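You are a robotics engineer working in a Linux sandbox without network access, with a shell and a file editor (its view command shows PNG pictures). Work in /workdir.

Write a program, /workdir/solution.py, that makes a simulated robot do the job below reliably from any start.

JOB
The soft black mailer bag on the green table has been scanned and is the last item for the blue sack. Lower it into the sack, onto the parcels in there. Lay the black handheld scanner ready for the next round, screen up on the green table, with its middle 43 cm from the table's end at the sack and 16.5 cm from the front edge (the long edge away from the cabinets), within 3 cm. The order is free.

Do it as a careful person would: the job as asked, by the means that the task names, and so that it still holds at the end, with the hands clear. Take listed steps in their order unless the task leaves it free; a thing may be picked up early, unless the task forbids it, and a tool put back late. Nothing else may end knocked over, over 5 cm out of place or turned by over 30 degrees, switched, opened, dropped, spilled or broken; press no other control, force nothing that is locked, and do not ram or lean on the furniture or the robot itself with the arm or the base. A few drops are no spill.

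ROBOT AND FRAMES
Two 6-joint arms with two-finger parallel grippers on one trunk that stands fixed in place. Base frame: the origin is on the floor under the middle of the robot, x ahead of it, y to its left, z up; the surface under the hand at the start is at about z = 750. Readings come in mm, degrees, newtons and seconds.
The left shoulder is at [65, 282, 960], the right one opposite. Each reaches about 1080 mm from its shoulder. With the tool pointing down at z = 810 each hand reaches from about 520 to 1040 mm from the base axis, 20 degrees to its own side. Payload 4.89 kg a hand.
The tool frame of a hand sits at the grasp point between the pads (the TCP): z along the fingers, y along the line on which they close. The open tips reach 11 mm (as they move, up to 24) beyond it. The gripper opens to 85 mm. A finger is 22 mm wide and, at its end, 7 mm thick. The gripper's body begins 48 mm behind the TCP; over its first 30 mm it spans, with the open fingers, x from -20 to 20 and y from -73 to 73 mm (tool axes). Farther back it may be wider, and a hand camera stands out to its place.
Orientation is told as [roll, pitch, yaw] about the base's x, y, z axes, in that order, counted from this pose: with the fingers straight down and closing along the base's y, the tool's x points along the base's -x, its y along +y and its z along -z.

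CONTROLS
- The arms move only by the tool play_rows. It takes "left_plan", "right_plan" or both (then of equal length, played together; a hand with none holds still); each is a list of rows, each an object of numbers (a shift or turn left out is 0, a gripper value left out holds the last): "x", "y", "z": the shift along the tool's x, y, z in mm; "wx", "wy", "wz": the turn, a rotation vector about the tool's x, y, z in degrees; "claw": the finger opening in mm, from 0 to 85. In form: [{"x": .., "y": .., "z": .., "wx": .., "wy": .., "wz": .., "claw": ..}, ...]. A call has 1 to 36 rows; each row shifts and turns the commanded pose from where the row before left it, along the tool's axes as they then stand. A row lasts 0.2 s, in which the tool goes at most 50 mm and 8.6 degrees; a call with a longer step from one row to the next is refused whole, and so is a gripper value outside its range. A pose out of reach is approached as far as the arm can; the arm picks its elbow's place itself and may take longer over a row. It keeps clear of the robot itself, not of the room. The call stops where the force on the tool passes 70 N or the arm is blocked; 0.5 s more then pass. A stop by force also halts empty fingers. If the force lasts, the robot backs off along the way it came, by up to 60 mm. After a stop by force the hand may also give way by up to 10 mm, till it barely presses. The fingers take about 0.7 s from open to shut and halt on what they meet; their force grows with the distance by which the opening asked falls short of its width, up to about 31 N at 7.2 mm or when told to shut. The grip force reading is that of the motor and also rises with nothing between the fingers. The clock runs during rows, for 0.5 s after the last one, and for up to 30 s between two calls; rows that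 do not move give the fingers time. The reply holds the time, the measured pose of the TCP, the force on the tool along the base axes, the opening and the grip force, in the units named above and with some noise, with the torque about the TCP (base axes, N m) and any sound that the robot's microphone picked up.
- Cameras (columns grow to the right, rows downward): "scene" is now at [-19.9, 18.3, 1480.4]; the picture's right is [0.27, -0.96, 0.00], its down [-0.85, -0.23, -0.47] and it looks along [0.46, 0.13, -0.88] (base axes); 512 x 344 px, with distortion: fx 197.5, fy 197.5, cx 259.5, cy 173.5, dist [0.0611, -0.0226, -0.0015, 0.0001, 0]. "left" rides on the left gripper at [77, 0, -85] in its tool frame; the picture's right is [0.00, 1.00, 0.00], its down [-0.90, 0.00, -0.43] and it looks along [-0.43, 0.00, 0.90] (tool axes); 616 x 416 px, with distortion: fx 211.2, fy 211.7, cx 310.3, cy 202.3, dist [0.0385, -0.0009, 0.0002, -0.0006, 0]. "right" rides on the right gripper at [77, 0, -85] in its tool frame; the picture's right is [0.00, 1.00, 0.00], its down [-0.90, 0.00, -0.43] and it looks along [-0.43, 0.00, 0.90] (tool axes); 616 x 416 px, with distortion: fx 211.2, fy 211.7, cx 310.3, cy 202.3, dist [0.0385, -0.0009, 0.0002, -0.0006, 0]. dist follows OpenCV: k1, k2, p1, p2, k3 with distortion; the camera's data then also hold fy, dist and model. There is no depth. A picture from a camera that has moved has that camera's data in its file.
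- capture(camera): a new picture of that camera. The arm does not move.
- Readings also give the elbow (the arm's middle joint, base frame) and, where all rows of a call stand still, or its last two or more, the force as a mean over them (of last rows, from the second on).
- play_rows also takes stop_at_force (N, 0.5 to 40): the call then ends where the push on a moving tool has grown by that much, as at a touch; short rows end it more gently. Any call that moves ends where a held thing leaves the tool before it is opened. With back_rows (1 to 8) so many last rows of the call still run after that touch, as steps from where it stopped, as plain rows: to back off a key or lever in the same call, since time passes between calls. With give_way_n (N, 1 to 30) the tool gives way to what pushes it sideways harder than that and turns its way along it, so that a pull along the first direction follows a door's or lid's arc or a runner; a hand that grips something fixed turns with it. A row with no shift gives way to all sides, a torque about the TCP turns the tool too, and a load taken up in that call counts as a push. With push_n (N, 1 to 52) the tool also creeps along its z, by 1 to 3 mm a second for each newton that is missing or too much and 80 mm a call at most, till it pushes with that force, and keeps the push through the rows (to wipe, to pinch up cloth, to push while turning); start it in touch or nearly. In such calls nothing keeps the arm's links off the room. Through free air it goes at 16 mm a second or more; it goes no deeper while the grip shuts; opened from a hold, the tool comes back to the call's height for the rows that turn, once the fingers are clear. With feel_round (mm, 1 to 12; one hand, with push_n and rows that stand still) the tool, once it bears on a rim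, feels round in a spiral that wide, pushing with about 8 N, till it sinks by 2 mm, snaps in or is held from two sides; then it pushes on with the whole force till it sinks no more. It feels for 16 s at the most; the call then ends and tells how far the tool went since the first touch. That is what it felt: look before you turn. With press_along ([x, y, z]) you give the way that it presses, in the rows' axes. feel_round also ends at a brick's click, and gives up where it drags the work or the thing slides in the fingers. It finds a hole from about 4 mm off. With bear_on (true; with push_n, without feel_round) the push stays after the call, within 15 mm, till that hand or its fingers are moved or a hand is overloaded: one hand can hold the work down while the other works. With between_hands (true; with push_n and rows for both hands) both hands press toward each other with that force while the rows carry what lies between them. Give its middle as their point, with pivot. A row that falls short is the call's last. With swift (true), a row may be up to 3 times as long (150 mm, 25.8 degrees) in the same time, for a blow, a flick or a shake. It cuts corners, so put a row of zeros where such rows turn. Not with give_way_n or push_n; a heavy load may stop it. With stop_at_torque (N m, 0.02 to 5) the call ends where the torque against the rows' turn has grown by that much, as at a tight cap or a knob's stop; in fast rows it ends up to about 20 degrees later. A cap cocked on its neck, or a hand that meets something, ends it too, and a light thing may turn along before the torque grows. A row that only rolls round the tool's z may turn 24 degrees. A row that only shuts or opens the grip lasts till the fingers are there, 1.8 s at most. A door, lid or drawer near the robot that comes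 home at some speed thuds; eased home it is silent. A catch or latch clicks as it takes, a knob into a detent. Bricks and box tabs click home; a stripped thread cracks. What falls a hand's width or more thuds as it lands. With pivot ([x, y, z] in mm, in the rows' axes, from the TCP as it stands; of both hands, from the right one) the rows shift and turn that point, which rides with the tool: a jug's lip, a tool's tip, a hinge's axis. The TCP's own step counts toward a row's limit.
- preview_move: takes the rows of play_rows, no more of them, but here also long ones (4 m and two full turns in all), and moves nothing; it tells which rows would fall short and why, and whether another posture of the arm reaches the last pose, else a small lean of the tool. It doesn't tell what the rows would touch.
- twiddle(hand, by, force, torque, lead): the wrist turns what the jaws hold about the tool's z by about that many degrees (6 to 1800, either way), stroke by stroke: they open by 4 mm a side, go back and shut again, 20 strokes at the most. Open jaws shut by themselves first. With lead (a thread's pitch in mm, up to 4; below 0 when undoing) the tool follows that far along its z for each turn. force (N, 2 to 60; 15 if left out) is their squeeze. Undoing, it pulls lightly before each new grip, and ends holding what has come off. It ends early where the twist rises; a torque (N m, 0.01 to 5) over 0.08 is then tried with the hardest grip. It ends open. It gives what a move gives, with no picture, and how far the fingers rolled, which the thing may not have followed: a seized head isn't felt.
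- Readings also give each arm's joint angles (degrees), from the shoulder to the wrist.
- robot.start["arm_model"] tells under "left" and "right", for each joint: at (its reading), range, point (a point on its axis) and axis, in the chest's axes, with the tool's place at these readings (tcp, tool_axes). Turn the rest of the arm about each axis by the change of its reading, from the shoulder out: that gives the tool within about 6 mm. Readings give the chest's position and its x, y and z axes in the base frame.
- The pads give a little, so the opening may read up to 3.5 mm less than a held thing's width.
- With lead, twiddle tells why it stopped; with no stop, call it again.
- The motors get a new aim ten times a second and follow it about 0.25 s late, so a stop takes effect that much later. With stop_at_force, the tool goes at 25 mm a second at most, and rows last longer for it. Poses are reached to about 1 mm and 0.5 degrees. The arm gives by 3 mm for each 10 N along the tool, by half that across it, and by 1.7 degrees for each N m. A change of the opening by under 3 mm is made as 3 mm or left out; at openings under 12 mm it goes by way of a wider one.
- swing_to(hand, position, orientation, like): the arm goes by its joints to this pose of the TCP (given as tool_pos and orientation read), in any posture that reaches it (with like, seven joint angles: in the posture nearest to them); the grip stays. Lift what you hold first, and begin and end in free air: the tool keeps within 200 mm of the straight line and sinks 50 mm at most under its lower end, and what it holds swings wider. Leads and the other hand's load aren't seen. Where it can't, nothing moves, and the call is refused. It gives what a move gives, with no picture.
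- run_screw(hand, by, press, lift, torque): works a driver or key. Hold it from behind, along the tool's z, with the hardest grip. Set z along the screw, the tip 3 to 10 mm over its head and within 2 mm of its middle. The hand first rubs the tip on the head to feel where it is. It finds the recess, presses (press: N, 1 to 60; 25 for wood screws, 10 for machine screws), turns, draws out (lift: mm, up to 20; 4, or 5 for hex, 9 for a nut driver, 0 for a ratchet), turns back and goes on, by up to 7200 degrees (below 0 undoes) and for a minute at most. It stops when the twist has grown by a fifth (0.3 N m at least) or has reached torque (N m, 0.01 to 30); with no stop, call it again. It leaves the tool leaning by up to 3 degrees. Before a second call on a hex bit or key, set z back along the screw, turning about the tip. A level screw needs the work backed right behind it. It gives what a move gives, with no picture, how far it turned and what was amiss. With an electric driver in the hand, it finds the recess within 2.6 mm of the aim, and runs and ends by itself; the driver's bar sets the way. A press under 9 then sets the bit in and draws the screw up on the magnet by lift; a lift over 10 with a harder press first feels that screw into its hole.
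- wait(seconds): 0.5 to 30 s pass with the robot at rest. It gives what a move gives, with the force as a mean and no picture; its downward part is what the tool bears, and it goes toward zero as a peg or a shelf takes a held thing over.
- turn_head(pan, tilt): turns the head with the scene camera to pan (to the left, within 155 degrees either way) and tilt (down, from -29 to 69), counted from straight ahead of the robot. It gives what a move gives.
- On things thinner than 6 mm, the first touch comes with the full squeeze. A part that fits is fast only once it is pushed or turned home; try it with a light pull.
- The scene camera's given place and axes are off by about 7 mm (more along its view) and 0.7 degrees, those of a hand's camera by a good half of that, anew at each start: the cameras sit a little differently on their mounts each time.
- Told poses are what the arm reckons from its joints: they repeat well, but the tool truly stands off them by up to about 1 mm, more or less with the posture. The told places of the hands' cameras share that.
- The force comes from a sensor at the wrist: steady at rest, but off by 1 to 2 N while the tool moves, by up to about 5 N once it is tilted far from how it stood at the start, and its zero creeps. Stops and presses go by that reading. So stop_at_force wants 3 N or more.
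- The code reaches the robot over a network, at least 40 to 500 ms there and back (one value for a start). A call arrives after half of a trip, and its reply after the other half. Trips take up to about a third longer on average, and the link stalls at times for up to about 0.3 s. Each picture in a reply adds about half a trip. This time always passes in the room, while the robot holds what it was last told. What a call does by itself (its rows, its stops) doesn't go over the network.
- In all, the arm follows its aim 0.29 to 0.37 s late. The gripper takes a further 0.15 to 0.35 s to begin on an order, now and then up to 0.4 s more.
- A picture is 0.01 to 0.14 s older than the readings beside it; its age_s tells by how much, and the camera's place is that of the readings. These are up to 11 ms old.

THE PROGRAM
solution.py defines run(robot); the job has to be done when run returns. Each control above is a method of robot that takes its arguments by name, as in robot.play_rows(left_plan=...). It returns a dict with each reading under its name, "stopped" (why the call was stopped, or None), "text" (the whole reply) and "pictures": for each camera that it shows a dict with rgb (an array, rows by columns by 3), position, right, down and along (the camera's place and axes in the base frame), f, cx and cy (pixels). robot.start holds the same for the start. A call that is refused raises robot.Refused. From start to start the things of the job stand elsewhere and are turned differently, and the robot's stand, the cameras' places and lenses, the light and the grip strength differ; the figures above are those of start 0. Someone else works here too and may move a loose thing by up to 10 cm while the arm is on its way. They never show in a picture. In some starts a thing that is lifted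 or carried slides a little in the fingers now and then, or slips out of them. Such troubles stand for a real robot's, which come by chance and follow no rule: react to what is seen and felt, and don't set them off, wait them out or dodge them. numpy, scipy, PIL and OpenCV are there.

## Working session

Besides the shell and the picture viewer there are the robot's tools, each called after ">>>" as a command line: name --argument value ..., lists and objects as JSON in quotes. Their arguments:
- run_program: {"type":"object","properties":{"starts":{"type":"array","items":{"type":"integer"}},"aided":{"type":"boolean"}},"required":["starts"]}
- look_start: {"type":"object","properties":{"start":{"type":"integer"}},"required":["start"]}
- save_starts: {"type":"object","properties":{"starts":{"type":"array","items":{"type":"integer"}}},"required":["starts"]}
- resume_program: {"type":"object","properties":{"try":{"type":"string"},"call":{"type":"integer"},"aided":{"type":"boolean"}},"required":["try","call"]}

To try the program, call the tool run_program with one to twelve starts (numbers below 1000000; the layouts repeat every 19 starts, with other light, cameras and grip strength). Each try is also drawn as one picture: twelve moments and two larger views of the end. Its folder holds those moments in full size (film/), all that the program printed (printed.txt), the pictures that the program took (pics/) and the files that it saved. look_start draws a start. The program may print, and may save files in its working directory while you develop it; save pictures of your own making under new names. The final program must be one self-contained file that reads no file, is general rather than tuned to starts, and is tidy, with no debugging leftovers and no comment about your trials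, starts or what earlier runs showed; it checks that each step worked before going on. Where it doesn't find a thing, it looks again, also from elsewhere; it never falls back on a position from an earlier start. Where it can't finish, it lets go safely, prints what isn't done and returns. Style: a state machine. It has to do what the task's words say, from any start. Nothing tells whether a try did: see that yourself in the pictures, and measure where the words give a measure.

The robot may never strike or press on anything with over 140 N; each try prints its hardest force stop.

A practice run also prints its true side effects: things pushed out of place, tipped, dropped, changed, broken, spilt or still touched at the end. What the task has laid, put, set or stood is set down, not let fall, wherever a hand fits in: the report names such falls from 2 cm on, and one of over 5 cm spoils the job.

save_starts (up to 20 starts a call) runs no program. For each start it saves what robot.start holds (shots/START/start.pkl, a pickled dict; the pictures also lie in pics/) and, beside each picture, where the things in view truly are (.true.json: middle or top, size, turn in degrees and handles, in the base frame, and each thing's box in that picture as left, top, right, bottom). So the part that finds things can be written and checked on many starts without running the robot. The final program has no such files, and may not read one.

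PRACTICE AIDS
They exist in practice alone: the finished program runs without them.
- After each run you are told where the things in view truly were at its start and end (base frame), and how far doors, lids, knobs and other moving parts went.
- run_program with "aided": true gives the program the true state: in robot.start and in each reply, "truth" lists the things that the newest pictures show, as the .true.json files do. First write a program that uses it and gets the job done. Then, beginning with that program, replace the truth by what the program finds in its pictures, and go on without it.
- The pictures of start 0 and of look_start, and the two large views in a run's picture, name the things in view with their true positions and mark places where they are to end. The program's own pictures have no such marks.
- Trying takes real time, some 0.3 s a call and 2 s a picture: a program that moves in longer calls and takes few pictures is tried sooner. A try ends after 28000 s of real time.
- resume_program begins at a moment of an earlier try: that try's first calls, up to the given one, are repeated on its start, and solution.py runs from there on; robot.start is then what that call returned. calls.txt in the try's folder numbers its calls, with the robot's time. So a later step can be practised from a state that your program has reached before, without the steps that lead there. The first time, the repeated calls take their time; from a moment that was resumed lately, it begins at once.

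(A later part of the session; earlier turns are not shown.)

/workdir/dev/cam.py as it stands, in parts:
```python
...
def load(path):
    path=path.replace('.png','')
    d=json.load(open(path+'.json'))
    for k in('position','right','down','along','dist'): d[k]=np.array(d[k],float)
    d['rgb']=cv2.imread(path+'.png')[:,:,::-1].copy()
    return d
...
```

```bash
cd /workdir && ls . dev runs && cat dev/lib.py && cat dev/cam.py && cat dev/kin.py && cat dev/e8.py && cat truth.py && cat dev/mont.py
```

```text
.:
dev
pics
runs
shots
solution.py
start0
truth.py

dev:
cam.py
e1.py
e2.py
e3.py
e4.py
e5.py
e6.py
e7.py
e8.py
kin.py
lib.py
mont.py
search.py

runs:
002_start0
003_start0
004_start0
005_start0
006_start0
007_start0
008_start0
008_start12
009_start1
009_start2
009_start3
009_start4
009_start5
009_start6
import numpy as np, cv2, pickle
from scipy.spatial.transform import Rotation as Rot
R0=np.diag([-1.,1.,-1.])
def rot_of(rpy): return Rot.from_euler('xyz',rpy,degrees=True).as_matrix()@R0
def rpy_of(R): return Rot.from_matrix(R@R0.T).as_euler('xyz',degrees=True)
def rows_between(p0,Ra,p1,Rb,step=45.,turn=8.,claw=None):
    p0=np.array(p0,float);p1=np.array(p1,float)
    rv=Rot.from_matrix(Ra.T@Rb).as_rotvec()
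    n=max(1,int(np.ceil(max(np.linalg.norm(p1-p0)/step,np.degrees(np.linalg.norm(rv))/turn))))
    rows=[];R=Ra
    for i in range(n):
        d=R.T@(p1-p0)/n; w=np.degrees(rv)/n
        r=dict(x=d[0],y=d[1],z=d[2],wx=w[0],wy=w[1],wz=w[2])
        r={k:float(v) for k,v in r.items()}
        if claw is not None: r['claw']=claw
        rows.append(r); R=R@Rot.from_rotvec(rv/n).as_matrix()
    return rows
class Bot:
    def __init__(s,robot): s.r=robot; s.last=robot.start; s.log=[]
    def pose(s,h): return np.array(s.last[h+'_tool_pos']),rot_of(s.last[h+'_orientation'])
    def upd(s,rep,tag=''):
        s.last={**s.last,**rep}; return rep
    def show(s,h,tag=''):
        L=s.last
        print(tag,'t',L['time_s'],h,L[h+'_tool_pos'],L[h+'_orientation'],'F',L[h+'_contact_force'],'T',L[h+'_torque'],'gap',L[h+'_finger_gap'],'grip',L[h+'_grip_force'],'q',L[h+'_joint angles'],'stop',L.get('stopped'))
    def go(s,h,p,R=None,step=45.,turn=8.,claw=None,tag='',**kw):
        p0,Ra=s.pose(h)
        if R is None: R=Ra
        rows=rows_between(p0,Ra,p,R,step,turn,claw)
        for i in range(0,len(rows),36):
            rep=s.upd(s.r.play_rows(**{h+'_plan':rows[i:i+36]},**kw))
            if rep['stopped']: break
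        s.show(h,tag); return rep
    def claw(s,h,w,tag=''):
        rep=s.upd(s.r.play_rows(**{h+'_plan':[{'claw':w}]})); s.show(h,tag); return rep
    def snap(s,c):
        rep=s.upd(s.r.capture(camera=c)); return rep['pictures'][c]
def frame(z,y):
    z=np.array(z,float);z/=np.linalg.norm(z);y=np.array(y,float);y-=z*(y@z);y/=np.linalg.norm(y)
    return np.c_[np.cross(y,z),y,z]
def tr(rep,*names):
    for t in rep.get('truth',[]):
        if any(n in t['name'] for n in names): print('   TRUE',{k:v for k,v in t.items() if k!='box'})
import numpy as np, cv2, json
def load(path):
    path=path.replace('.png','')
    d=json.load(open(path+'.json'))
    for k in('position','right','down','along','dist'): d[k]=np.array(d[k],float)
    d['rgb']=cv2.imread(path+'.png')[:,:,::-1].copy()
    return d
def K(c): return np.array([[c['f'],0,c['cx']],[0,c['fy'],c['cy']],[0,0,1]])
def A(c): return np.array([c['right'],c['down'],c['along']])
def rays(c,uv):
    n=cv2.undistortPointsIter(np.array(uv,float).reshape(-1,1,2),K(c),c['dist'],None,None,(3,30,1e-6)).reshape(-1,2)
    d=np.c_[n,np.ones(len(n))]@A(c); return d/np.linalg.norm(d,axis=1)[:,None]
def onz(c,uv,z):
    d=rays(c,uv); return c['position']+d*((z-c['position'][2])/d[:,2])[:,None]
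def proj(c,P):
    q=(np.array(P,float).reshape(-1,3)-c['position'])@A(c).T
    return cv2.projectPoints(q,np.zeros(3),np.zeros(3),K(c),c['dist'])[0].reshape(-1,2)
def tri(obs):
    M=np.zeros((3,3));b=np.zeros(3)
    for c,uv in obs:
        d=rays(c,[uv])[0];Q=np.eye(3)-np.outer(d,d);M+=Q;b+=Q@c['position']
    p=np.linalg.solve(M,b)
    return p,[float(np.linalg.norm(proj(c,p)[0]-uv)) for c,uv in obs]
def ortho(c,z,x0,x1,y0,y1,res=1.):
    xs=np.arange(x1,x0,-res);ys=np.arange(y1,y0,-res)
    X,Y=np.meshgrid(xs,ys,indexing='ij')
    uv=proj(c,np.c_[X.ravel(),Y.ravel(),np.full(X.size,z)]).astype(np.float32).reshape(X.shape+(2,))
    return cv2.remap(c['rgb'],uv[...,0],uv[...,1],cv2.INTER_CUBIC)
import numpy as np,pickle
from scipy.spatial.transform import Rotation as Rot
class Kin:
    def __init__(s,m,chest=(0,0,960)):
        s.m=m; s.at=np.array(m['at']); s.P=np.array(m['point'])+chest; s.A=np.array(m['axis']); s.tcp=np.array(m['tcp'])+chest; s.R=np.array(m['tool_axes']).T
        s.J=[0,1,3,4,5,6]; s.rng=np.array(m['range'])
    def fk(s,q):
        R=np.eye(3);t=np.zeros(3);pts=[];ax=[]
        for j in s.J:
            pts.append(R@s.P[j]+t); ax.append(R@s.A[j])
            Q=Rot.from_rotvec(s.A[j]*np.radians(q[j]-s.at[j])).as_matrix()
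            t=t+R@(s.P[j]-Q@s.P[j]); R=R@Q
        return R@s.tcp+t,R@s.R,np.array(pts),np.array(ax)
    def ik(s,p,R,q0,it=60):
        q=np.array(q0,float)
        for i in range(it):
            pp,RR,pts,ax=s.fk(q)
            e=np.r_[p-pp,200*Rot.from_matrix(R@RR.T).as_rotvec()]
            if np.linalg.norm(e)<.05: break
            J=np.r_[np.cross(ax,pp-pts).T,200*ax.T]
            dq=J.T@np.linalg.solve(J@J.T+25*np.eye(6),e)
            dq*=min(1,.3/np.abs(dq).max())
            q[s.J]+=np.degrees(dq); q=np.clip(q,s.rng[:,0],s.rng[:,1])
        return q,np.linalg.norm(e)
st=pickle.load(open('/workdir/shots/0/start.pkl','rb'))
KL=Kin(st['arm_model']['left']);KR=Kin(st['arm_model']['right'])
def R_(lean,yaw=53):
    a=np.array([np.cos(np.radians(yaw)),np.sin(np.radians(yaw)),0]); s,c=np.sin(np.radians(lean)),np.cos(np.radians(lean))
    z=a*s+[0,0,-c]; x=a*c+[0,0,s]
    return np.c_[x,np.cross(z,x),z],a
def tilt(phi,yaw=92):
    u=np.array([np.cos(np.radians(yaw)),np.sin(np.radians(yaw)),0]); s,c=np.sin(np.radians(phi)),np.cos(np.radians(phi))
    return frame(u*s+[0,0,-c],u*c+[0,0,s])
def run(robot):
    b=Bot(robot); W={}; pics={}
    def note(tag=''):
        for t in b.last.get('truth',[]):
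            o=W.get(t['name']); W[t['name']]=t
            if o and 'centre' in t and 'key' not in t['name'] and 'sack' not in t['name'] and np.linalg.norm(np.subtract(o['centre'],t['centre']))>4: print('   MOVED',tag,t['name'],o['centre'],'->',t['centre'],t.get('yaw'),t.get('tilt'),t.get('corners'))
    def snap(c,tag):
        p=b.snap(c); note(tag); pics[tag]=(p,b.last['truth'],{k:v for k,v in b.last.items() if k.endswith(('_pos','orientation'))})
    def look(h,cam,pitch,tag,roll=0):
        R=rot_of([roll,pitch,0]); b.go(h,np.array(cam)-R@[77,0,-85],R,tag=tag); snap(h,tag)
    def save(): pickle.dump(pics,open('views.pkl','wb'))
    note()
    b.go('left',[620,400,1100]); b.go('right',[560,-330,1100])
    b.upd(robot.turn_head(pan=5,tilt=52)); snap('scene','scene')
    o=np.array(W['green table']['top'])-[677,-499,750]
    look('right',o+[450,-250,1170],15,'front')
    look('left',o+[450,130,1200],15,'end')
    m=np.array(W['black mailer bag']['centre'])
    look('left',[m[0],m[1]-30,1230],10,'top')
    look('left',[m[0]+110,m[1]+250,1080],15,'side',roll=-20)
    look('left',o+[790,476,1100],10,'sack')
    for k,d in enumerate([(770,415,700),(770,535,700),(820,476,640)]): look('left',o+d,0,'in%d'%k)
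    b.go('left',o+[780,450,950],rot_of([0,0,0]))
    def lost(rep): return rep['stopped'] and 'left the tool' in rep['stopped']
    def mailer():
        snap('scene','m0')
        M=W['black mailer bag']; c=np.array(max(M['corners'],key=lambda p:p[1])); d=np.array(M['centre'])-c; d[2]=0; d/=np.linalg.norm(d)
        R=frame(d,[0,0,1])
        b.go('left',c-190*d+[0,0,130],frame(d-[0,0,1],d+[0,0,1])); snap('left','m1')
        b.go('left',c-50*d+[0,0,70],R); snap('left','m2')
        b.go('left',c-50*d,R); snap('left','m3')
        b.go('left',c+24*d,R,step=15); snap('left','m4')
        b.claw('left',0); snap('left','m5')
        for k,(p,Q,st) in enumerate([(c+24*d+[0,0,70],R,15),(o+[690,400,960],R,25),(o+[770,470,950],frame([0,0,-1],d),25),(o+[790,470,950],tilt(0),25),(o+[780,450,680],tilt(15),25),(o+[765,450,480],tilt(35),15)]):
            rep=b.go('left',p,Q,step=st,tag='carry'); snap('left','c%d'%k)
            if k in(0,3): snap('scene','cs%d'%k)
            if lost(rep): print('LOST'); b.upd(robot.wait(seconds=1)); snap('scene','lost'); return
        b.go('left',o+[765,450,400],stop_at_force=3)
        b.go('left',o+[765,420,400],tilt(40),step=8)
        b.go('left',o+[765,400,360],tilt(40),step=8); snap('left','l0')
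        b.claw('left',85)
        b.go('left',o+[765,385,325],tilt(35),step=8); snap('left','l1')
        b.go('left',o+[765,350,330],tilt(25),step=8)
        b.go('left',o+[765,350,420],tilt(10),step=20)
        look('left',o+[770,476,660],0,'laid')
        b.go('left',o+[780,460,1000],tilt(0))
    def scanner():
        b.go('right',[650,-200,1000],R_(0)[0]); snap('scene','s0')
        for k in range(3):
            c=np.array(W['handheld scanner']['centre']); yaw=W['handheld scanner']['yaw']+90; lean=45 if np.hypot(c[0]-60,c[1]+420)>935 else 0
            R,a=R_(lean,yaw); g=c-25*a; g[2]=770
            b.go('right',g-[130,50,50][k]*R[:,2]-(20*a if k==0 else 0),R); snap('right','s%d'%(k+1))
        goal=o+[473,-235,750]
        b.go('right',g,R,stop_at_force=5); b.claw('right',0); snap('right','s4')
        R2,a2=R_(lean,90 if lean else yaw)
        for k,(p,Q) in enumerate([(g+[0,0,40]-15*a,R),(o+[730,-200,810],R2),(goal-25*a2+[0,0,60],R2)]):
            rep=b.go('right',p,Q,step=20,tag='carry'); snap('right','sc%d'%k)
            if lost(rep): print('LOST'); b.upd(robot.wait(seconds=1)); snap('right','slost'); return
        b.go('right',goal-25*a2+[0,0,10],R2,stop_at_force=4)
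        b.claw('right',85); p,_=b.pose('right')
        b.go('right',p+[0,0,150],R2,step=20); snap('right','send')
    mailer(); save(); scanner(); save()
    print('END',W['black mailer bag']['centre']-o,W['handheld scanner']['centre']-o)
import json,glob,pickle,numpy as np
def truth(s):
    T={}
    for c in ['scene','right','left']:
        for t in json.load(open(f'shots/{s}/pics/000_{c}.true.json'))['things']:
            T.setdefault(t['name'],t)
    return T
def start(s): return pickle.load(open(f'shots/{s}/start.pkl','rb'))
if __name__=='__main__':
  for s in range(19):
    T=truth(s); d=start(s)
    print('==',s,d['left_tool_pos'],d['right_tool_pos'],d['head pan, tilt'],d['chest position'], d['left_orientation'])
    for n,t in T.items():
        print('   ',n,{k:v for k,v in t.items() if k not in('name','box','moves','shut_open','now','handles')})
import sys,cv2,numpy as np
def mont(files,out,cols=2,scale=1.0,gamma=1.0):
    ims=[]
    for f in files:
        im=cv2.imread(f)
        if gamma!=1: im=(255*(im/255.)**gamma).astype(np.uint8)
        im=cv2.resize(im,(int(616*scale),int(416*scale)),interpolation=cv2.INTER_CUBIC if scale>1 else cv2.INTER_AREA)
        cv2.putText(im,'/'.join(f.split('/')[-3:])[-34:],(4,14),0,0.45,(0,255,255),1)
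        ims.append(im)
    while len(ims)%cols: ims.append(ims[0]*0)
    cv2.imwrite(out,np.vstack([np.hstack(ims[i:i+cols]) for i in range(0,len(ims),cols)]))
if __name__=='__main__':
    mont(sys.argv[5:],sys.argv[1],int(sys.argv[2]),float(sys.argv[3]),float(sys.argv[4]))
```

```bash
cd /workdir && for s in 1 2 3 4 5 6; do echo == $s; grep -E "MOVED|LOST" runs/009_start$s/printed.txt; ls runs/009_start$s | tr '\n' ' '; done; cat runs/009_start1/printed.txt | head -120
```

```text
== 1
   MOVED c0 black mailer bag [518.0, -71.0, 874.0] -> [520.0, -70.0, 928.0] None None [[642.0, -94.0, 936.0], [573.0, 41.0, 945.0], [402.0, -43.0, 919.0], [472.0, -176.0, 896.0]]
   MOVED c1 black mailer bag [520.0, -70.0, 927.0] -> [648.0, 261.0, 944.0] None None [[770.0, 237.0, 952.0], [699.0, 371.0, 962.0], [530.0, 287.0, 936.0], [601.0, 155.0, 912.0]]
   MOVED c2 black mailer bag [648.0, 261.0, 944.0] -> [769.0, 418.0, 848.0] None None [[873.0, 381.0, 877.0], [678.0, 474.0, 823.0], [662.0, 468.0, 820.0], [878.0, 365.0, 879.0]]
   MOVED c3 black mailer bag [769.0, 418.0, 848.0] -> [791.0, 422.0, 848.0] None None [[898.0, 414.0, 823.0], [909.0, 426.0, 821.0], [681.0, 431.0, 876.0], [681.0, 408.0, 876.0]]
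   MOVED c4 black mailer bag [791.0, 422.0, 848.0] -> [780.0, 424.0, 581.0] None None [[898.0, 433.0, 554.0], [885.0, 443.0, 558.0], [660.0, 416.0, 611.0], [671.0, 405.0, 606.0]]
   MOVED c5 black mailer bag [780.0, 424.0, 581.0] -> [763.0, 452.0, 393.0] None None [[881.0, 468.0, 368.0], [774.0, 510.0, 310.0], [643.0, 436.0, 421.0], [741.0, 386.0, 490.0]]
   MOVED l0 black mailer bag [763.0, 452.0, 393.0] -> [759.0, 431.0, 306.0] None None [[871.0, 475.0, 317.0], [749.0, 538.0, 256.0], [643.0, 388.0, 306.0], [766.0, 333.0, 364.0]]
   MOVED l1 black mailer bag [759.0, 431.0, 306.0] -> [750.0, 423.0, 276.0] None None [[850.0, 471.0, 326.0], [735.0, 541.0, 257.0], [647.0, 373.0, 229.0], [763.0, 302.0, 297.0]]
   MOVED laid black mailer bag [750.0, 423.0, 276.0] -> [719.0, 353.0, 255.0] None None [[802.0, 437.0, 283.0], [659.0, 456.0, 237.0], [635.0, 265.0, 227.0], [779.0, 246.0, 272.0]]
   MOVED sc0 handheld scanner [845.0, -271.0, 760.0] -> [836.0, -282.0, 800.0] -37.0 0 None
   MOVED sc1 handheld scanner [836.0, -282.0, 800.0] -> [745.0, -230.0, 801.0] -36.0 0 None
   MOVED sc2 handheld scanner [745.0, -230.0, 801.0] -> [473.0, -284.0, 801.0] -37.0 0 None
   MOVED send handheld scanner [473.0, -284.0, 801.0] -> [473.0, -284.0, 760.0] -37.0 0 None
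calls.txt film film.png pics printed.txt solution.py views.pkl == 2
   MOVED c0 black mailer bag [468.0, -21.0, 874.0] -> [468.0, -20.0, 927.0] None None [[590.0, -45.0, 936.0], [521.0, 90.0, 945.0], [351.0, 8.0, 918.0], [421.0, -125.0, 894.0]]
   MOVED c1 black mailer bag [468.0, -20.0, 927.0] -> [597.0, 310.0, 942.0] None None [[719.0, 285.0, 950.0], [650.0, 420.0, 959.0], [480.0, 337.0, 933.0], [550.0, 204.0, 910.0]]
   MOVED c2 black mailer bag [597.0, 310.0, 942.0] -> [718.0, 469.0, 849.0] None None [[821.0, 431.0, 877.0], [627.0, 526.0, 824.0], [611.0, 520.0, 822.0], [811.0, 410.0, 877.0]]
   MOVED c3 black mailer bag [718.0, 469.0, 849.0] -> [741.0, 472.0, 846.0] None None [[848.0, 464.0, 821.0], [859.0, 476.0, 819.0], [631.0, 481.0, 874.0], [631.0, 458.0, 874.0]]
   MOVED c4 black mailer bag [741.0, 472.0, 846.0] -> [732.0, 471.0, 580.0] None None [[850.0, 480.0, 554.0], [836.0, 490.0, 558.0], [611.0, 464.0, 610.0], [622.0, 452.0, 605.0]]
   MOVED c5 black mailer bag [732.0, 471.0, 580.0] -> [714.0, 503.0, 392.0] None None [[831.0, 518.0, 367.0], [725.0, 560.0, 309.0], [593.0, 487.0, 420.0], [691.0, 437.0, 489.0]]
   MOVED l0 black mailer bag [714.0, 503.0, 392.0] -> [709.0, 482.0, 306.0] None None [[821.0, 525.0, 315.0], [699.0, 589.0, 256.0], [593.0, 439.0, 306.0], [716.0, 383.0, 363.0]]
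   MOVED l1 black mailer bag [709.0, 482.0, 306.0] -> [701.0, 474.0, 276.0] None None [[800.0, 522.0, 326.0], [685.0, 592.0, 257.0], [597.0, 423.0, 229.0], [713.0, 353.0, 297.0]]
   MOVED laid black mailer bag [701.0, 474.0, 276.0] -> [666.0, 396.0, 254.0] None None [[743.0, 486.0, 280.0], [599.0, 494.0, 234.0], [588.0, 302.0, 227.0], [733.0, 294.0, 273.0]]
   MOVED sc0 handheld scanner [698.0, -185.0, 760.0] -> [690.0, -197.0, 799.0] -37.0 0 None
   MOVED sc1 handheld scanner [690.0, -197.0, 799.0] -> [691.0, -192.0, 760.0] -37.0 0 None
LOST
calls.txt film film.png pics printed.txt solution.py views.pkl == 3
   MOVED c0 black mailer bag [468.0, -71.0, 874.0] -> [470.0, -69.0, 926.0] None None [[592.0, -94.0, 934.0], [523.0, 41.0, 945.0], [352.0, -42.0, 918.0], [422.0, -175.0, 894.0]]
   MOVED c1 black mailer bag [469.0, -70.0, 927.0] -> [598.0, 261.0, 942.0] None None [[719.0, 236.0, 950.0], [650.0, 371.0, 959.0], [480.0, 288.0, 934.0], [550.0, 155.0, 911.0]]
   MOVED c2 black mailer bag [598.0, 261.0, 942.0] -> [720.0, 419.0, 848.0] None None [[823.0, 382.0, 877.0], [628.0, 475.0, 823.0], [613.0, 469.0, 821.0], [813.0, 361.0, 877.0]]
   MOVED c3 black mailer bag [720.0, 419.0, 848.0] -> [741.0, 422.0, 848.0] None None [[848.0, 414.0, 824.0], [859.0, 426.0, 822.0], [620.0, 419.0, 878.0], [632.0, 407.0, 876.0]]
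   MOVED c4 black mailer bag [741.0, 422.0, 848.0] -> [729.0, 424.0, 581.0] None None [[847.0, 432.0, 555.0], [834.0, 443.0, 559.0], [608.0, 417.0, 611.0], [620.0, 406.0, 607.0]]
   MOVED c5 black mailer bag [729.0, 424.0, 581.0] -> [713.0, 450.0, 392.0] None None [[830.0, 466.0, 367.0], [724.0, 507.0, 308.0], [593.0, 434.0, 420.0], [691.0, 385.0, 489.0]]
   MOVED l0 black mailer bag [713.0, 450.0, 392.0] -> [709.0, 431.0, 306.0] None None [[820.0, 475.0, 317.0], [699.0, 538.0, 256.0], [593.0, 387.0, 306.0], [716.0, 332.0, 364.0]]
   MOVED l1 black mailer bag [709.0, 431.0, 306.0] -> [700.0, 423.0, 277.0] None None [[800.0, 470.0, 327.0], [686.0, 541.0, 257.0], [597.0, 372.0, 229.0], [712.0, 302.0, 298.0]]
   MOVED laid black mailer bag [700.0, 423.0, 277.0] -> [669.0, 352.0, 255.0] None None [[750.0, 438.0, 282.0], [606.0, 453.0, 236.0], [587.0, 262.0, 228.0], [731.0, 247.0, 273.0]]
   MOVED sc0 handheld scanner [816.0, 38.0, 761.0] -> [807.0, 26.0, 800.0] -37.0 0 None
   MOVED sc1 handheld scanner [807.0, 26.0, 800.0] -> [695.0, -231.0, 799.0] -37.0 0 None
   MOVED sc2 handheld scanner [695.0, -231.0, 799.0] -> [423.0, -286.0, 799.0] -37.0 0 None
   MOVED send handheld scanner [423.0, -286.0, 799.0] -> [422.0, -285.0, 760.0] -37.0 0 None
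calls.txt film film.png pics printed.txt solution.py views.pkl == 4
   MOVED c0 black mailer bag [518.0, 29.0, 874.0] -> [520.0, 30.0, 927.0] None None [[642.0, 6.0, 935.0], [573.0, 140.0, 945.0], [402.0, 58.0, 919.0], [472.0, -75.0, 894.0]]
   MOVED c1 black mailer bag [520.0, 30.0, 927.0] -> [647.0, 361.0, 942.0] None None [[769.0, 337.0, 949.0], [700.0, 471.0, 959.0], [530.0, 388.0, 934.0], [599.0, 256.0, 910.0]]
   MOVED c2 black mailer bag [647.0, 361.0, 942.0] -> [770.0, 519.0, 849.0] None None [[874.0, 482.0, 878.0], [678.0, 575.0, 823.0], [663.0, 568.0, 821.0], [879.0, 466.0, 880.0]]
   MOVED c3 black mailer bag [770.0, 519.0, 849.0] -> [791.0, 522.0, 848.0] None None [[898.0, 514.0, 824.0], [909.0, 527.0, 822.0], [670.0, 519.0, 878.0], [682.0, 507.0, 876.0]]
   MOVED c4 black mailer bag [791.0, 522.0, 848.0] -> [778.0, 522.0, 582.0] None None [[896.0, 531.0, 555.0], [882.0, 542.0, 559.0], [658.0, 515.0, 612.0], [669.0, 503.0, 608.0]]
   MOVED c5 black mailer bag [778.0, 522.0, 582.0] -> [765.0, 550.0, 392.0] None None [[883.0, 566.0, 369.0], [777.0, 607.0, 309.0], [645.0, 534.0, 420.0], [742.0, 485.0, 489.0]]
   MOVED l0 black mailer bag [765.0, 550.0, 392.0] -> [759.0, 532.0, 306.0] None None [[870.0, 576.0, 316.0], [749.0, 639.0, 256.0], [643.0, 488.0, 306.0], [766.0, 434.0, 364.0]]
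   MOVED l1 black mailer bag [759.0, 532.0, 306.0] -> [747.0, 525.0, 273.0] None None [[847.0, 574.0, 321.0], [728.0, 643.0, 256.0], [643.0, 472.0, 228.0], [762.0, 403.0, 293.0]]
   MOVED laid black mailer bag [747.0, 525.0, 273.0] -> [717.0, 448.0, 255.0] None None [[795.0, 537.0, 281.0], [651.0, 547.0, 235.0], [638.0, 355.0, 228.0], [783.0, 345.0, 273.0]]
   MOVED sc0 handheld scanner [987.0, 101.0, 761.0] -> [979.0, 89.0, 799.0] -37.0 0 None
   MOVED sc1 handheld scanner [979.0, 89.0, 799.0] -> [731.0, -124.0, 800.0] 0.0 0 None
   MOVED sc2 handheld scanner [731.0, -124.0, 800.0] -> [472.0, -185.0, 800.0] 0.0 0 None
   MOVED send handheld scanner [472.0, -185.0, 800.0] -> [474.0, -185.0, 760.0] 0.0 0 None
calls.txt film film.png pics printed.txt solution.py views.pkl == 5
   MOVED c0 black mailer bag [518.0, -71.0, 874.0] -> [520.0, -70.0, 928.0] None None [[642.0, -95.0, 937.0], [573.0, 40.0, 945.0], [403.0, -43.0, 919.0], [472.0, -175.0, 896.0]]
   MOVED c1 black mailer bag [520.0, -70.0, 927.0] -> [646.0, 261.0, 944.0] None None [[768.0, 236.0, 953.0], [699.0, 371.0, 962.0], [529.0, 289.0, 935.0], [599.0, 156.0, 911.0]]
   MOVED c2 black mailer bag [646.0, 261.0, 944.0] -> [768.0, 420.0, 849.0] None None [[873.0, 384.0, 877.0], [676.0, 476.0, 824.0], [661.0, 469.0, 822.0], [878.0, 368.0, 879.0]]
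   MOVED c3 black mailer bag [768.0, 420.0, 849.0] -> [792.0, 423.0, 848.0] None None [[899.0, 415.0, 824.0], [910.0, 428.0, 822.0], [670.0, 419.0, 877.0], [682.0, 408.0, 875.0]]
   MOVED c4 black mailer bag [792.0, 423.0, 848.0] -> [782.0, 425.0, 581.0] None None [[900.0, 435.0, 555.0], [886.0, 445.0, 559.0], [661.0, 416.0, 610.0], [673.0, 405.0, 605.0]]
   MOVED c5 black mailer bag [782.0, 425.0, 581.0] -> [764.0, 452.0, 392.0] None None [[882.0, 468.0, 368.0], [775.0, 509.0, 309.0], [644.0, 435.0, 420.0], [742.0, 387.0, 490.0]]
   MOVED l0 black mailer bag [764.0, 452.0, 392.0] -> [760.0, 433.0, 306.0] None None [[872.0, 476.0, 317.0], [750.0, 540.0, 257.0], [644.0, 390.0, 305.0], [767.0, 335.0, 364.0]]
   MOVED l1 black mailer bag [760.0, 433.0, 306.0] -> [747.0, 427.0, 274.0] None None [[847.0, 476.0, 321.0], [729.0, 544.0, 256.0], [644.0, 373.0, 228.0], [763.0, 305.0, 294.0]]
   MOVED laid black mailer bag [747.0, 427.0, 274.0] -> [717.0, 346.0, 255.0] None None [[797.0, 434.0, 281.0], [652.0, 446.0, 235.0], [637.0, 255.0, 227.0], [782.0, 242.0, 272.0]]
   MOVED sc0 handheld scanner [896.0, 52.0, 760.0] -> [887.0, 39.0, 800.0] -37.0 0 None
   MOVED sc1 handheld scanner [887.0, 39.0, 800.0] -> [730.0, -225.0, 801.0] 1.0 0 None
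   MOVED sc2 handheld scanner [730.0, -225.0, 801.0] -> [473.0, -284.0, 800.0] 1.0 0 None
   MOVED send handheld scanner [473.0, -284.0, 800.0] -> [473.0, -284.0, 760.0] 0.0 0 None
calls.txt film film.png pics printed.txt solution.py views.pkl == 6
   MOVED c0 black mailer bag [519.0, -21.0, 874.0] -> [518.0, -19.0, 926.0] None None [[640.0, -45.0, 935.0], [572.0, 90.0, 945.0], [401.0, 10.0, 917.0], [469.0, -124.0, 893.0]]
   MOVED c1 black mailer bag [518.0, -19.0, 926.0] -> [646.0, 312.0, 942.0] None None [[768.0, 287.0, 950.0], [699.0, 422.0, 960.0], [529.0, 339.0, 933.0], [599.0, 206.0, 909.0]]
   MOVED c2 black mailer bag [646.0, 312.0, 942.0] -> [770.0, 470.0, 848.0] None None [[873.0, 432.0, 877.0], [679.0, 526.0, 823.0], [663.0, 520.0, 821.0], [863.0, 411.0, 877.0]]
   MOVED c3 black mailer bag [770.0, 470.0, 848.0] -> [791.0, 471.0, 847.0] None None [[898.0, 461.0, 823.0], [910.0, 473.0, 821.0], [670.0, 472.0, 877.0], [682.0, 459.0, 875.0]]
   MOVED c4 black mailer bag [791.0, 472.0, 847.0] -> [779.0, 474.0, 580.0] None None [[897.0, 481.0, 553.0], [883.0, 492.0, 557.0], [659.0, 468.0, 611.0], [670.0, 457.0, 607.0]]
   MOVED c5 black mailer bag [779.0, 474.0, 580.0] -> [764.0, 500.0, 392.0] None None [[882.0, 513.0, 367.0], [776.0, 557.0, 309.0], [644.0, 487.0, 422.0], [742.0, 437.0, 490.0]]
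   MOVED l0 black mailer bag [764.0, 500.0, 392.0] -> [759.0, 482.0, 306.0] None None [[871.0, 526.0, 316.0], [748.0, 589.0, 256.0], [643.0, 439.0, 307.0], [766.0, 384.0, 364.0]]
   MOVED l1 black mailer bag [759.0, 482.0, 306.0] -> [751.0, 474.0, 277.0] None None [[850.0, 520.0, 328.0], [737.0, 592.0, 258.0], [647.0, 424.0, 228.0], [761.0, 353.0, 298.0]]
   MOVED laid black mailer bag [751.0, 474.0, 277.0] -> [718.0, 400.0, 255.0] None None [[799.0, 487.0, 282.0], [655.0, 501.0, 236.0], [637.0, 310.0, 227.0], [782.0, 295.0, 273.0]]
   MOVED sc0 handheld scanner [767.0, -150.0, 760.0] -> [758.0, -162.0, 800.0] -36.0 1 None
   MOVED sc1 handheld scanner [758.0, -162.0, 800.0] -> [744.0, -181.0, 800.0] -37.0 0 None
   MOVED sc2 handheld scanner [744.0, -181.0, 800.0] -> [474.0, -236.0, 798.0] -37.0 4 None
   MOVED send handheld scanner [474.0, -236.0, 798.0] -> [472.0, -236.0, 760.0] -36.0 0 None
calls.txt film film.png pics printed.txt solution.py views.pkl  t 1.5 left [619.7, 400.5, 1099.8] [-0.2, -0.1, 0.0] F [-0.4, 0.7, -0.5] T [-0.09, -0.04, 0.01] gap 85.2 grip 0.0 q [-11.9, 7.2, 0.0, 88.6, 95.9, 89.8, -11.9] stop None
 t 3.1 right [560.3, -329.9, 1100.3] [0.1, -0.1, 0.0] F [0.4, 0.4, -0.2] T [-0.06, 0.07, -0.01] gap 85.2 grip 0.1 q [-5.1, 0.0, 0.0, 96.3, 96.4, 89.9, -5.1] stop None
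front t 6.7 right [502.1, -300.2, 1067.5] [-0.1, 14.8, 0.0] F [0.2, 0.3, 0.5] T [-0.03, 0.02, 0.01] gap 85.2 grip 0.1 q [-1.6, 2.1, 0.0, 96.3, 83.7, 90.5, -1.5] stop None
end t 10.1 left [502.5, 80.0, 1098.7] [0.2, 15.1, 0.0] F [0.6, 0.9, -0.3] T [-0.12, 0.08, 0.04] gap 85.2 grip 0.1 q [21.3, 14.4, 0.0, 77.8, 78.0, 84.7, 20.6] stop None
top t 12.9 left [579.2, -100.8, 1132.9] [-0.1, 9.9, -0.2] F [0.4, 0.7, 0.2] T [-0.1, 0.04, 0.02] gap 85.2 grip 0.0 q [32.8, 40.5, 0.0, 34.4, 66.5, 84.6, 32.2] stop None
side t 15.9 left [682.3, 150.1, 983.6] [-20.2, 14.9, 0.1] F [-0.3, 0.6, 0.7] T [-0.05, -0.05, 0.06] gap 85.2 grip 0.1 q [4.3, 30.6, 0.0, 74.1, 91.5, 68.7, 4.6] stop None
sack t 19.3 left [851.2, 425.6, 1002.9] [-0.2, 10.2, 0.2] F [0.4, 0.5, 0.3] T [-0.09, 0.05, 0.02] gap 85.2 grip 0.0 q [-9.7, 51.9, 0.0, 32.8, 74.6, 91.5, -9.4] stop None
in0 t 22.7 left [847.0, 367.3, 614.3] [0.4, 0.0, -0.1] F [-0.2, 0.1, 0.3] T [0.01, -0.03, 0.01] gap 85.2 grip 0.0 q [-5.8, 67.2, 0.0, 66.0, 133.2, 90.4, -5.9] stop None
in1 t 25.8 left [847.6, 483.4, 614.6] [0.0, -0.1, -0.1] F [0.1, 0.4, -0.1] T [-0.06, 0.01, 0.0] gap 85.2 grip 0.1 q [-14.4, 67.3, 0.0, 65.8, 133.2, 90.0, -14.5] stop None
in2 t 29.0 left [896.8, 428.3, 555.9] [0.0, -0.1, -0.1] F [0.0, 0.3, -0.4] T [-0.04, 0.0, 0.0] gap 85.2 grip 0.1 q [-9.8, 79.1, 0.0, 49.0, 128.3, 90.0, -9.9] stop None
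 t 33.5 left [780.9, 400.1, 949.3] [0.0, -0.1, -0.1] F [0.3, 0.8, -0.3] T [-0.11, 0.05, 0.0] gap 85.2 grip 0.1 q [-9.1, 33.7, 0.0, 74.5, 108.3, 90.0, -9.2] stop None
 t 39.2 left [654.4, 212.7, 1004.6] [45.3, -0.1, 155.1] F [0.5, 1.6, 0.9] T [-0.09, 0.06, 0.05] gap 85.2 grip 0.1 q [-7.2, 27.1, 0.0, 80.2, 78.9, 53.0, 138.3] stop None
 t 43.0 left [593.1, 87.1, 944.1] [89.8, 0.0, 154.7] F [2.1, 3.6, 2.4] T [0.28, -0.05, 0.01] gap 85.2 grip 0.0 q [-1.8, 45.4, 0.0, 77.5, 33.5, 27.1, 90.5] stop None
 t 45.1 left [592.6, 85.9, 873.7] [90.3, 0.1, 154.5] F [2.1, 3.6, 2.2] T [0.27, -0.04, 0.03] gap 85.2 grip 0.1 q [-1.7, 51.7, 0.0, 78.1, 39.2, 27.1, 89.3] stop None
 t 47.7 left [561.6, 19.0, 874.4] [89.8, -0.2, 154.4] F [2.2, 3.9, 2.1] T [0.25, -0.03, 0.02] gap 85.2 grip 0.1 q [4.5, 49.7, 0.0, 81.9, 42.2, 21.0, 90.8] stop None
 t 50.4 left [561.9, 19.5, 874.2] [89.7, -0.2, 154.5] F [2.6, 4.6, 2.2] T [0.3, -0.04, 0.03] gap 24.0 grip 41.6 q [4.5, 49.6, 0.0, 82.0, 42.5, 21.0, 91.1] stop None
carry t 53.0 left [562.1, 19.2, 944.2] [90.2, 0.2, 154.6] F [2.3, 3.2, -0.2] T [0.43, -0.12, -0.02] gap 24.0 grip 41.9 q [4.5, 44.1, 0.0, 80.3, 33.9, 20.9, 89.3] stop None
   MOVED c0 black mailer bag [518.0, -71.0, 874.0] -> [520.0, -70.0, 928.0] None None [[642.0, -94.0, 936.0], [573.0, 41.0, 945.0], [402.0, -43.0, 919.0], [472.0, -176.0, 896.0]]
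carry t 59.1 left [689.0, 349.8, 961.0] [89.9, -0.1, 155.2] F [2.3, 4.0, -0.1] T [0.43, -0.12, 0.01] gap 24.0 grip 41.7 q [-21.9, 58.2, 0.0, 50.0, 18.4, 46.7, 90.1] stop None
   MOVED c1 black mailer bag [520.0, -70.0, 927.0] -> [648.0, 261.0, 944.0] None None [[770.0, 237.0, 952.0], [699.0, 371.0, 962.0], [530.0, 287.0, 936.0], [601.0, 155.0, 912.0]]
carry t 63.1 left [770.4, 419.7, 950.3] [0.2, 0.2, 154.7] F [0.0, 0.5, -1.9] T [-0.08, 0.01, -0.01] gap 24.0 grip 41.8 q [-11.0, 32.2, 0.0, 76.8, 109.0, 89.7, 143.7] stop None
   MOVED c2 black mailer bag [648.0, 261.0, 944.0] -> [769.0, 418.0, 848.0] None None [[873.0, 381.0, 877.0], [678.0, 474.0, 823.0], [662.0, 468.0, 820.0], [878.0, 365.0, 879.0]]
carry t 68.7 left [789.9, 419.9, 949.6] [0.2, 0.1, 2.0] F [-0.2, 0.6, -2.4] T [-0.08, -0.04, -0.01] gap 24.0 grip 41.5 q [-10.5, 35.0, 0.0, 72.3, 107.2, 90.2, -8.5] stop None
   MOVED c3 black mailer bag [769.0, 418.0, 848.0] -> [791.0, 422.0, 848.0] None None [[898.0, 414.0, 823.0], [909.0, 426.0, 821.0], [681.0, 431.0, 876.0], [681.0, 408.0, 876.0]]
carry t 73.2 left [780.3, 400.2, 679.8] [14.9, -0.1, 1.8] F [0.5, 0.5, -2.1] T [-0.11, 0.07, 0.01] gap 24.0 grip 42.0 q [-4.2, 55.3, 0.0, 82.3, 138.3, 104.8, -2.5] stop None
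   MOVED c4 black mailer bag [791.0, 422.0, 848.0] -> [780.0, 424.0, 581.0] None None [[898.0, 433.0, 554.0], [885.0, 443.0, 558.0], [660.0, 416.0, 611.0], [671.0, 405.0, 606.0]]
carry t 77.8 left [764.4, 400.8, 480.1] [35.1, 0.2, 2.0] F [1.2, 1.1, -2.3] T [-0.21, 0.1, 0.08] gap 24.0 grip 41.7 q [2.0, 81.4, 0.0, 68.8, 147.2, 125.0, 4.9] stop None
   MOVED c5 black mailer bag [780.0, 424.0, 581.0] -> [763.0, 452.0, 393.0] None None [[881.0, 468.0, 368.0], [774.0, 510.0, 310.0], [643.0, 436.0, 421.0], [741.0, 386.0, 490.0]]
 t 81.4 left [764.5, 399.7, 441.1] [35.1, 0.2, 2.1] F [0.6, -0.1, 0.3] T [-0.16, 0.09, 0.08] gap 24.0 grip 41.8 q [2.1, 86.4, 0.0, 64.4, 147.7, 125.0, 5.0] stop stopped in row 2 (left hand): the force on the tool changed by as much as was asked; the commanded pose now lies on the row's line, as far along as the tool got
 t 83.8 left [765.1, 370.4, 400.5] [40.5, -0.1, 2.2] F [0.9, 0.2, -0.1] T [-0.13, 0.15, 0.16] gap 24.0 grip 41.8 q [5.8, 94.0, 0.0, 54.5, 141.8, 130.0, 10.4] stop None
 t 86.1 left [764.5, 350.0, 360.4] [40.4, -0.3, 2.0] F [0.2, 1.8, 2.1] T [0.12, -0.04, 0.22] gap 24.0 grip 41.9 q [7.4, 100.0, 0.0, 46.7, 139.1, 129.8, 12.2] stop None
   MOVED l0 black mailer bag [763.0, 452.0, 393.0] -> [759.0, 431.0, 306.0] None None [[871.0, 475.0, 317.0], [749.0, 538.0, 256.0], [643.0, 388.0, 306.0], [766.0, 333.0, 364.0]]
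 t 89.2 left [764.7, 350.0, 360.0] [40.4, -0.2, 2.0] F [1.0, 1.0, -1.0] T [-0.08, 0.08, 0.08] gap 85.2 grip 0.4 q [7.4, 100.1, 0.0, 46.6, 139.0, 129.8, 12.2] stop None
 t 91.2 left [765.4, 335.2, 324.6] [34.2, 0.0, 1.6] F [0.9, 1.3, 0.4] T [-0.19, 0.07, 0.07] gap 85.2 grip 0.1 q [6.9, 103.5, 0.0, 42.7, 140.5, 123.8, 10.3] stop None
   MOVED l1 black mailer bag [759.0, 431.0, 306.0] -> [750.0, 423.0, 276.0] None None [[850.0, 471.0, 326.0], [735.0, 541.0, 257.0], [647.0, 373.0, 229.0], [763.0, 302.0, 297.0]]
 t 93.8 left [765.0, 299.6, 329.7] [25.3, -0.1, 2.0] F [0.4, 1.7, -1.3] T [-0.05, 0.07, 0.03] gap 85.2 grip 0.0 q [7.2, 100.1, 0.0, 47.1, 143.0, 115.0, 10.1] stop None
 t 96.0 left [765.3, 300.3, 420.2] [9.9, 0.2, 1.9] F [0.2, 0.3, -0.6] T [-0.01, 0.02, -0.01] gap 85.2 grip 0.0 q [2.2, 84.2, 0.0, 66.7, 150.0, 99.8, 4.1] stop None
laid t 98.0 left [846.5, 426.4, 574.3] [-0.1, 0.2, 0.2] F [0.3, 0.6, -0.4] T [-0.08, 0.04, -0.01] gap 85.2 grip 0.1 q [-10.3, 71.1, 0.0, 64.6, 135.5, 89.9, -10.1] stop None
   MOVED laid black mailer bag [750.0, 423.0, 276.0] -> [719.0, 353.0, 255.0] None None [[802.0, 437.0, 283.0], [659.0, 456.0, 237.0], [635.0, 265.0, 227.0], [779.0, 246.0, 272.0]]
 t 101.6 left [778.5, 410.8, 1000.3] [0.2, -0.3, 2.2] F [0.4, 0.7, -0.3] T [-0.08, 0.06, 0.0] gap 85.2 grip 0.0 q [-10.0, 31.3, 0.0, 70.6, 102.3, 90.1, -7.8] stop None
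 t 105.9 right [649.8, -199.6, 999.6] [0.0, -0.1, -127.3] F [-0.5, 0.2, 0.1] T [-0.05, -0.07, 0.0] gap 85.2 grip 0.2 q [8.2, 19.5, 0.0, 88.1, 107.6, 90.1, 135.5] stop None
 t 108.6 right [819.1, -306.2, 900.5] [-0.1, 0.1, -126.6] F [0.1, -0.1, 0.4] T [0.0, 0.03, -0.02] gap 85.2 grip 0.1 q [-1.6, 42.4, 0.0, 67.3, 109.6, 89.9, 125.0] stop None
 t 110.7 right [829.8, -291.3, 819.9] [0.0, 0.0, -127.1] F [-0.1, 0.1, 0.1] T [-0.01, -0.02, 0.0] gap 85.2 grip 0.1 q [-0.4, 48.8, 0.0, 68.2, 117.0, 90.0, 126.7] stop None
 t 112.5 right [829.7, -290.4, 819.8] [0.0, 0.1, -127.1] F [-0.1, -0.5, 0.0] T [0.07, 0.0, 0.01] gap 85.2 grip 0.1 q [-0.3, 48.8, 0.0, 68.3, 117.2, 89.9, 126.7] stop None
 t 116.1 right [830.0, -291.6, 769.5] [0.0, 0.1, -127.1] F [-0.2, 0.3, -0.1] T [-0.05, -0.01, -0.01] gap 85.2 grip 0.0 q [-0.4, 52.4, 0.0, 69.7, 122.1, 89.9, 126.6] stop None
 t 118.6 right [829.9, -291.6, 769.8] [0.0, 0.1, -127.0] F [-1.1, 0.9, 0.1] T [0.19, -0.25, 0.14] gap 73.9 grip 41.4 q [-0.4, 52.3, 0.0, 69.7, 122.1, 89.9, 126.6] stop None
carry t 120.8 right [820.8, -302.6, 809.6] [-0.1, 0.0, -127.1] F [-0.4, 0.6, -2.5] T [-0.12, 0.0, -0.02] gap 73.9 grip 41.4 q [-1.3, 48.1, 0.0, 71.2, 119.3, 90.0, 125.8] stop None
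   MOVED sc0 handheld scanner [845.0, -271.0, 760.0] -> [836.0, -282.0, 800.0] -37.0 0 None
carry t 123.7 right [729.9, -250.7, 809.8] [0.1, -0.1, -126.7] F [-0.3, 0.4, -2.9] T [-0.11, 0.02, -0.02] gap 73.9 grip 41.1 q [3.1, 38.9, 0.0, 88.6, 127.5, 90.1, 129.7] stop None
   MOVED sc1 handheld scanner [836.0, -282.0, 800.0] -> [745.0, -230.0, 801.0] -36.0 0 None
carry t 128.1 right [457.5, -304.3, 810.5] [0.2, 0.0, -127.1] F [0.5, 0.1, -2.9] T [-0.04, 0.14, -0.03] gap 73.9 grip 41.3 q [-2.6, 10.0, 0.0, 136.3, 146.5, 90.1, 124.5] stop None
   MOVED sc2 handheld scanner [745.0, -230.0, 801.0] -> [473.0, -284.0, 801.0] -37.0 0 None
 t 131.8 right [457.8, -304.5, 769.7] [0.0, 0.0, -127.1] F [0.0, -0.3, -2.0] T [-0.02, 0.05, -0.01] gap 73.9 grip 41.2 q [-2.7, 17.1, 0.0, 137.8, 154.9, 90.0, 124.4] stop stopped in row 2 (right hand): the force on the tool changed by as much as was asked; the commanded pose now lies on the row's line, as far along as the tool got
 t 133.4 right [458.0, -304.6, 770.0] [0.1, 0.0, -127.1] F [0.0, 0.3, 0.7] T [-0.05, 0.02, -0.01] gap 85.2 grip 0.1 q [-2.7, 17.1, 0.0, 137.7, 154.9, 90.1, 124.5] stop None
 t 136.1 right [458.5, -305.3, 919.1] [0.1, 0.0, -127.1] F [-0.7, 0.5, -0.5] T [-0.08, -0.08, -0.04] gap 85.2 grip 0.0 q [-2.7, -4.1, 0.0, 128.8, 124.8, 90.1, 124.4] stop None
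   MOVED send handheld scanner [473.0, -284.0, 801.0] -> [473.0, -284.0, 760.0] -37.0 0 None
END [719. 403. 255.] [ 473. -234.  760.]
```

```bash
cd /workdir && cat > dev/views.py <<'E'
import pickle,sys,cv2,numpy as np
def V(run): return pickle.load(open(f'/workdir/runs/{run}/views.pkl','rb'))
def sheet(items,out,cols=3,scale=.8,gamma=1.):
    ims=[]
    for tag,im in items:
        if gamma!=1: im=(255*(im/255.)**gamma).astype(np.uint8)
        im=cv2.resize(np.ascontiguousarray(im[:,:,::-1]),(int(616*scale),int(416*scale)),interpolation=cv2.INTER_AREA if scale<1 else cv2.INTER_CUBIC)
        cv2.putText(im,tag,(4,14),0,.5,(0,255,255),1); ims.append(im)
    while len(ims)%cols: ims.append(ims[0]*0)
    cv2.imwrite(out,np.vstack([np.hstack(ims[i:i+cols]) for i in range(0,len(ims),cols)]))
if __name__=='__main__':
    v=V(sys.argv[1]); sheet([(t,v[t][0]['rgb']) for t in sys.argv[3:]],sys.argv[2])
E
python3 dev/views.py 009_start1 /tmp/a.png scene front end top side sack in0 in1 in2 m1 m2 m3; python3 dev/views.py 009_start1 /tmp/b.png m4 m5 c0 cs0 c3 cs3 c5 l0 l1 laid s1 s2
```

```text
(no output)
```

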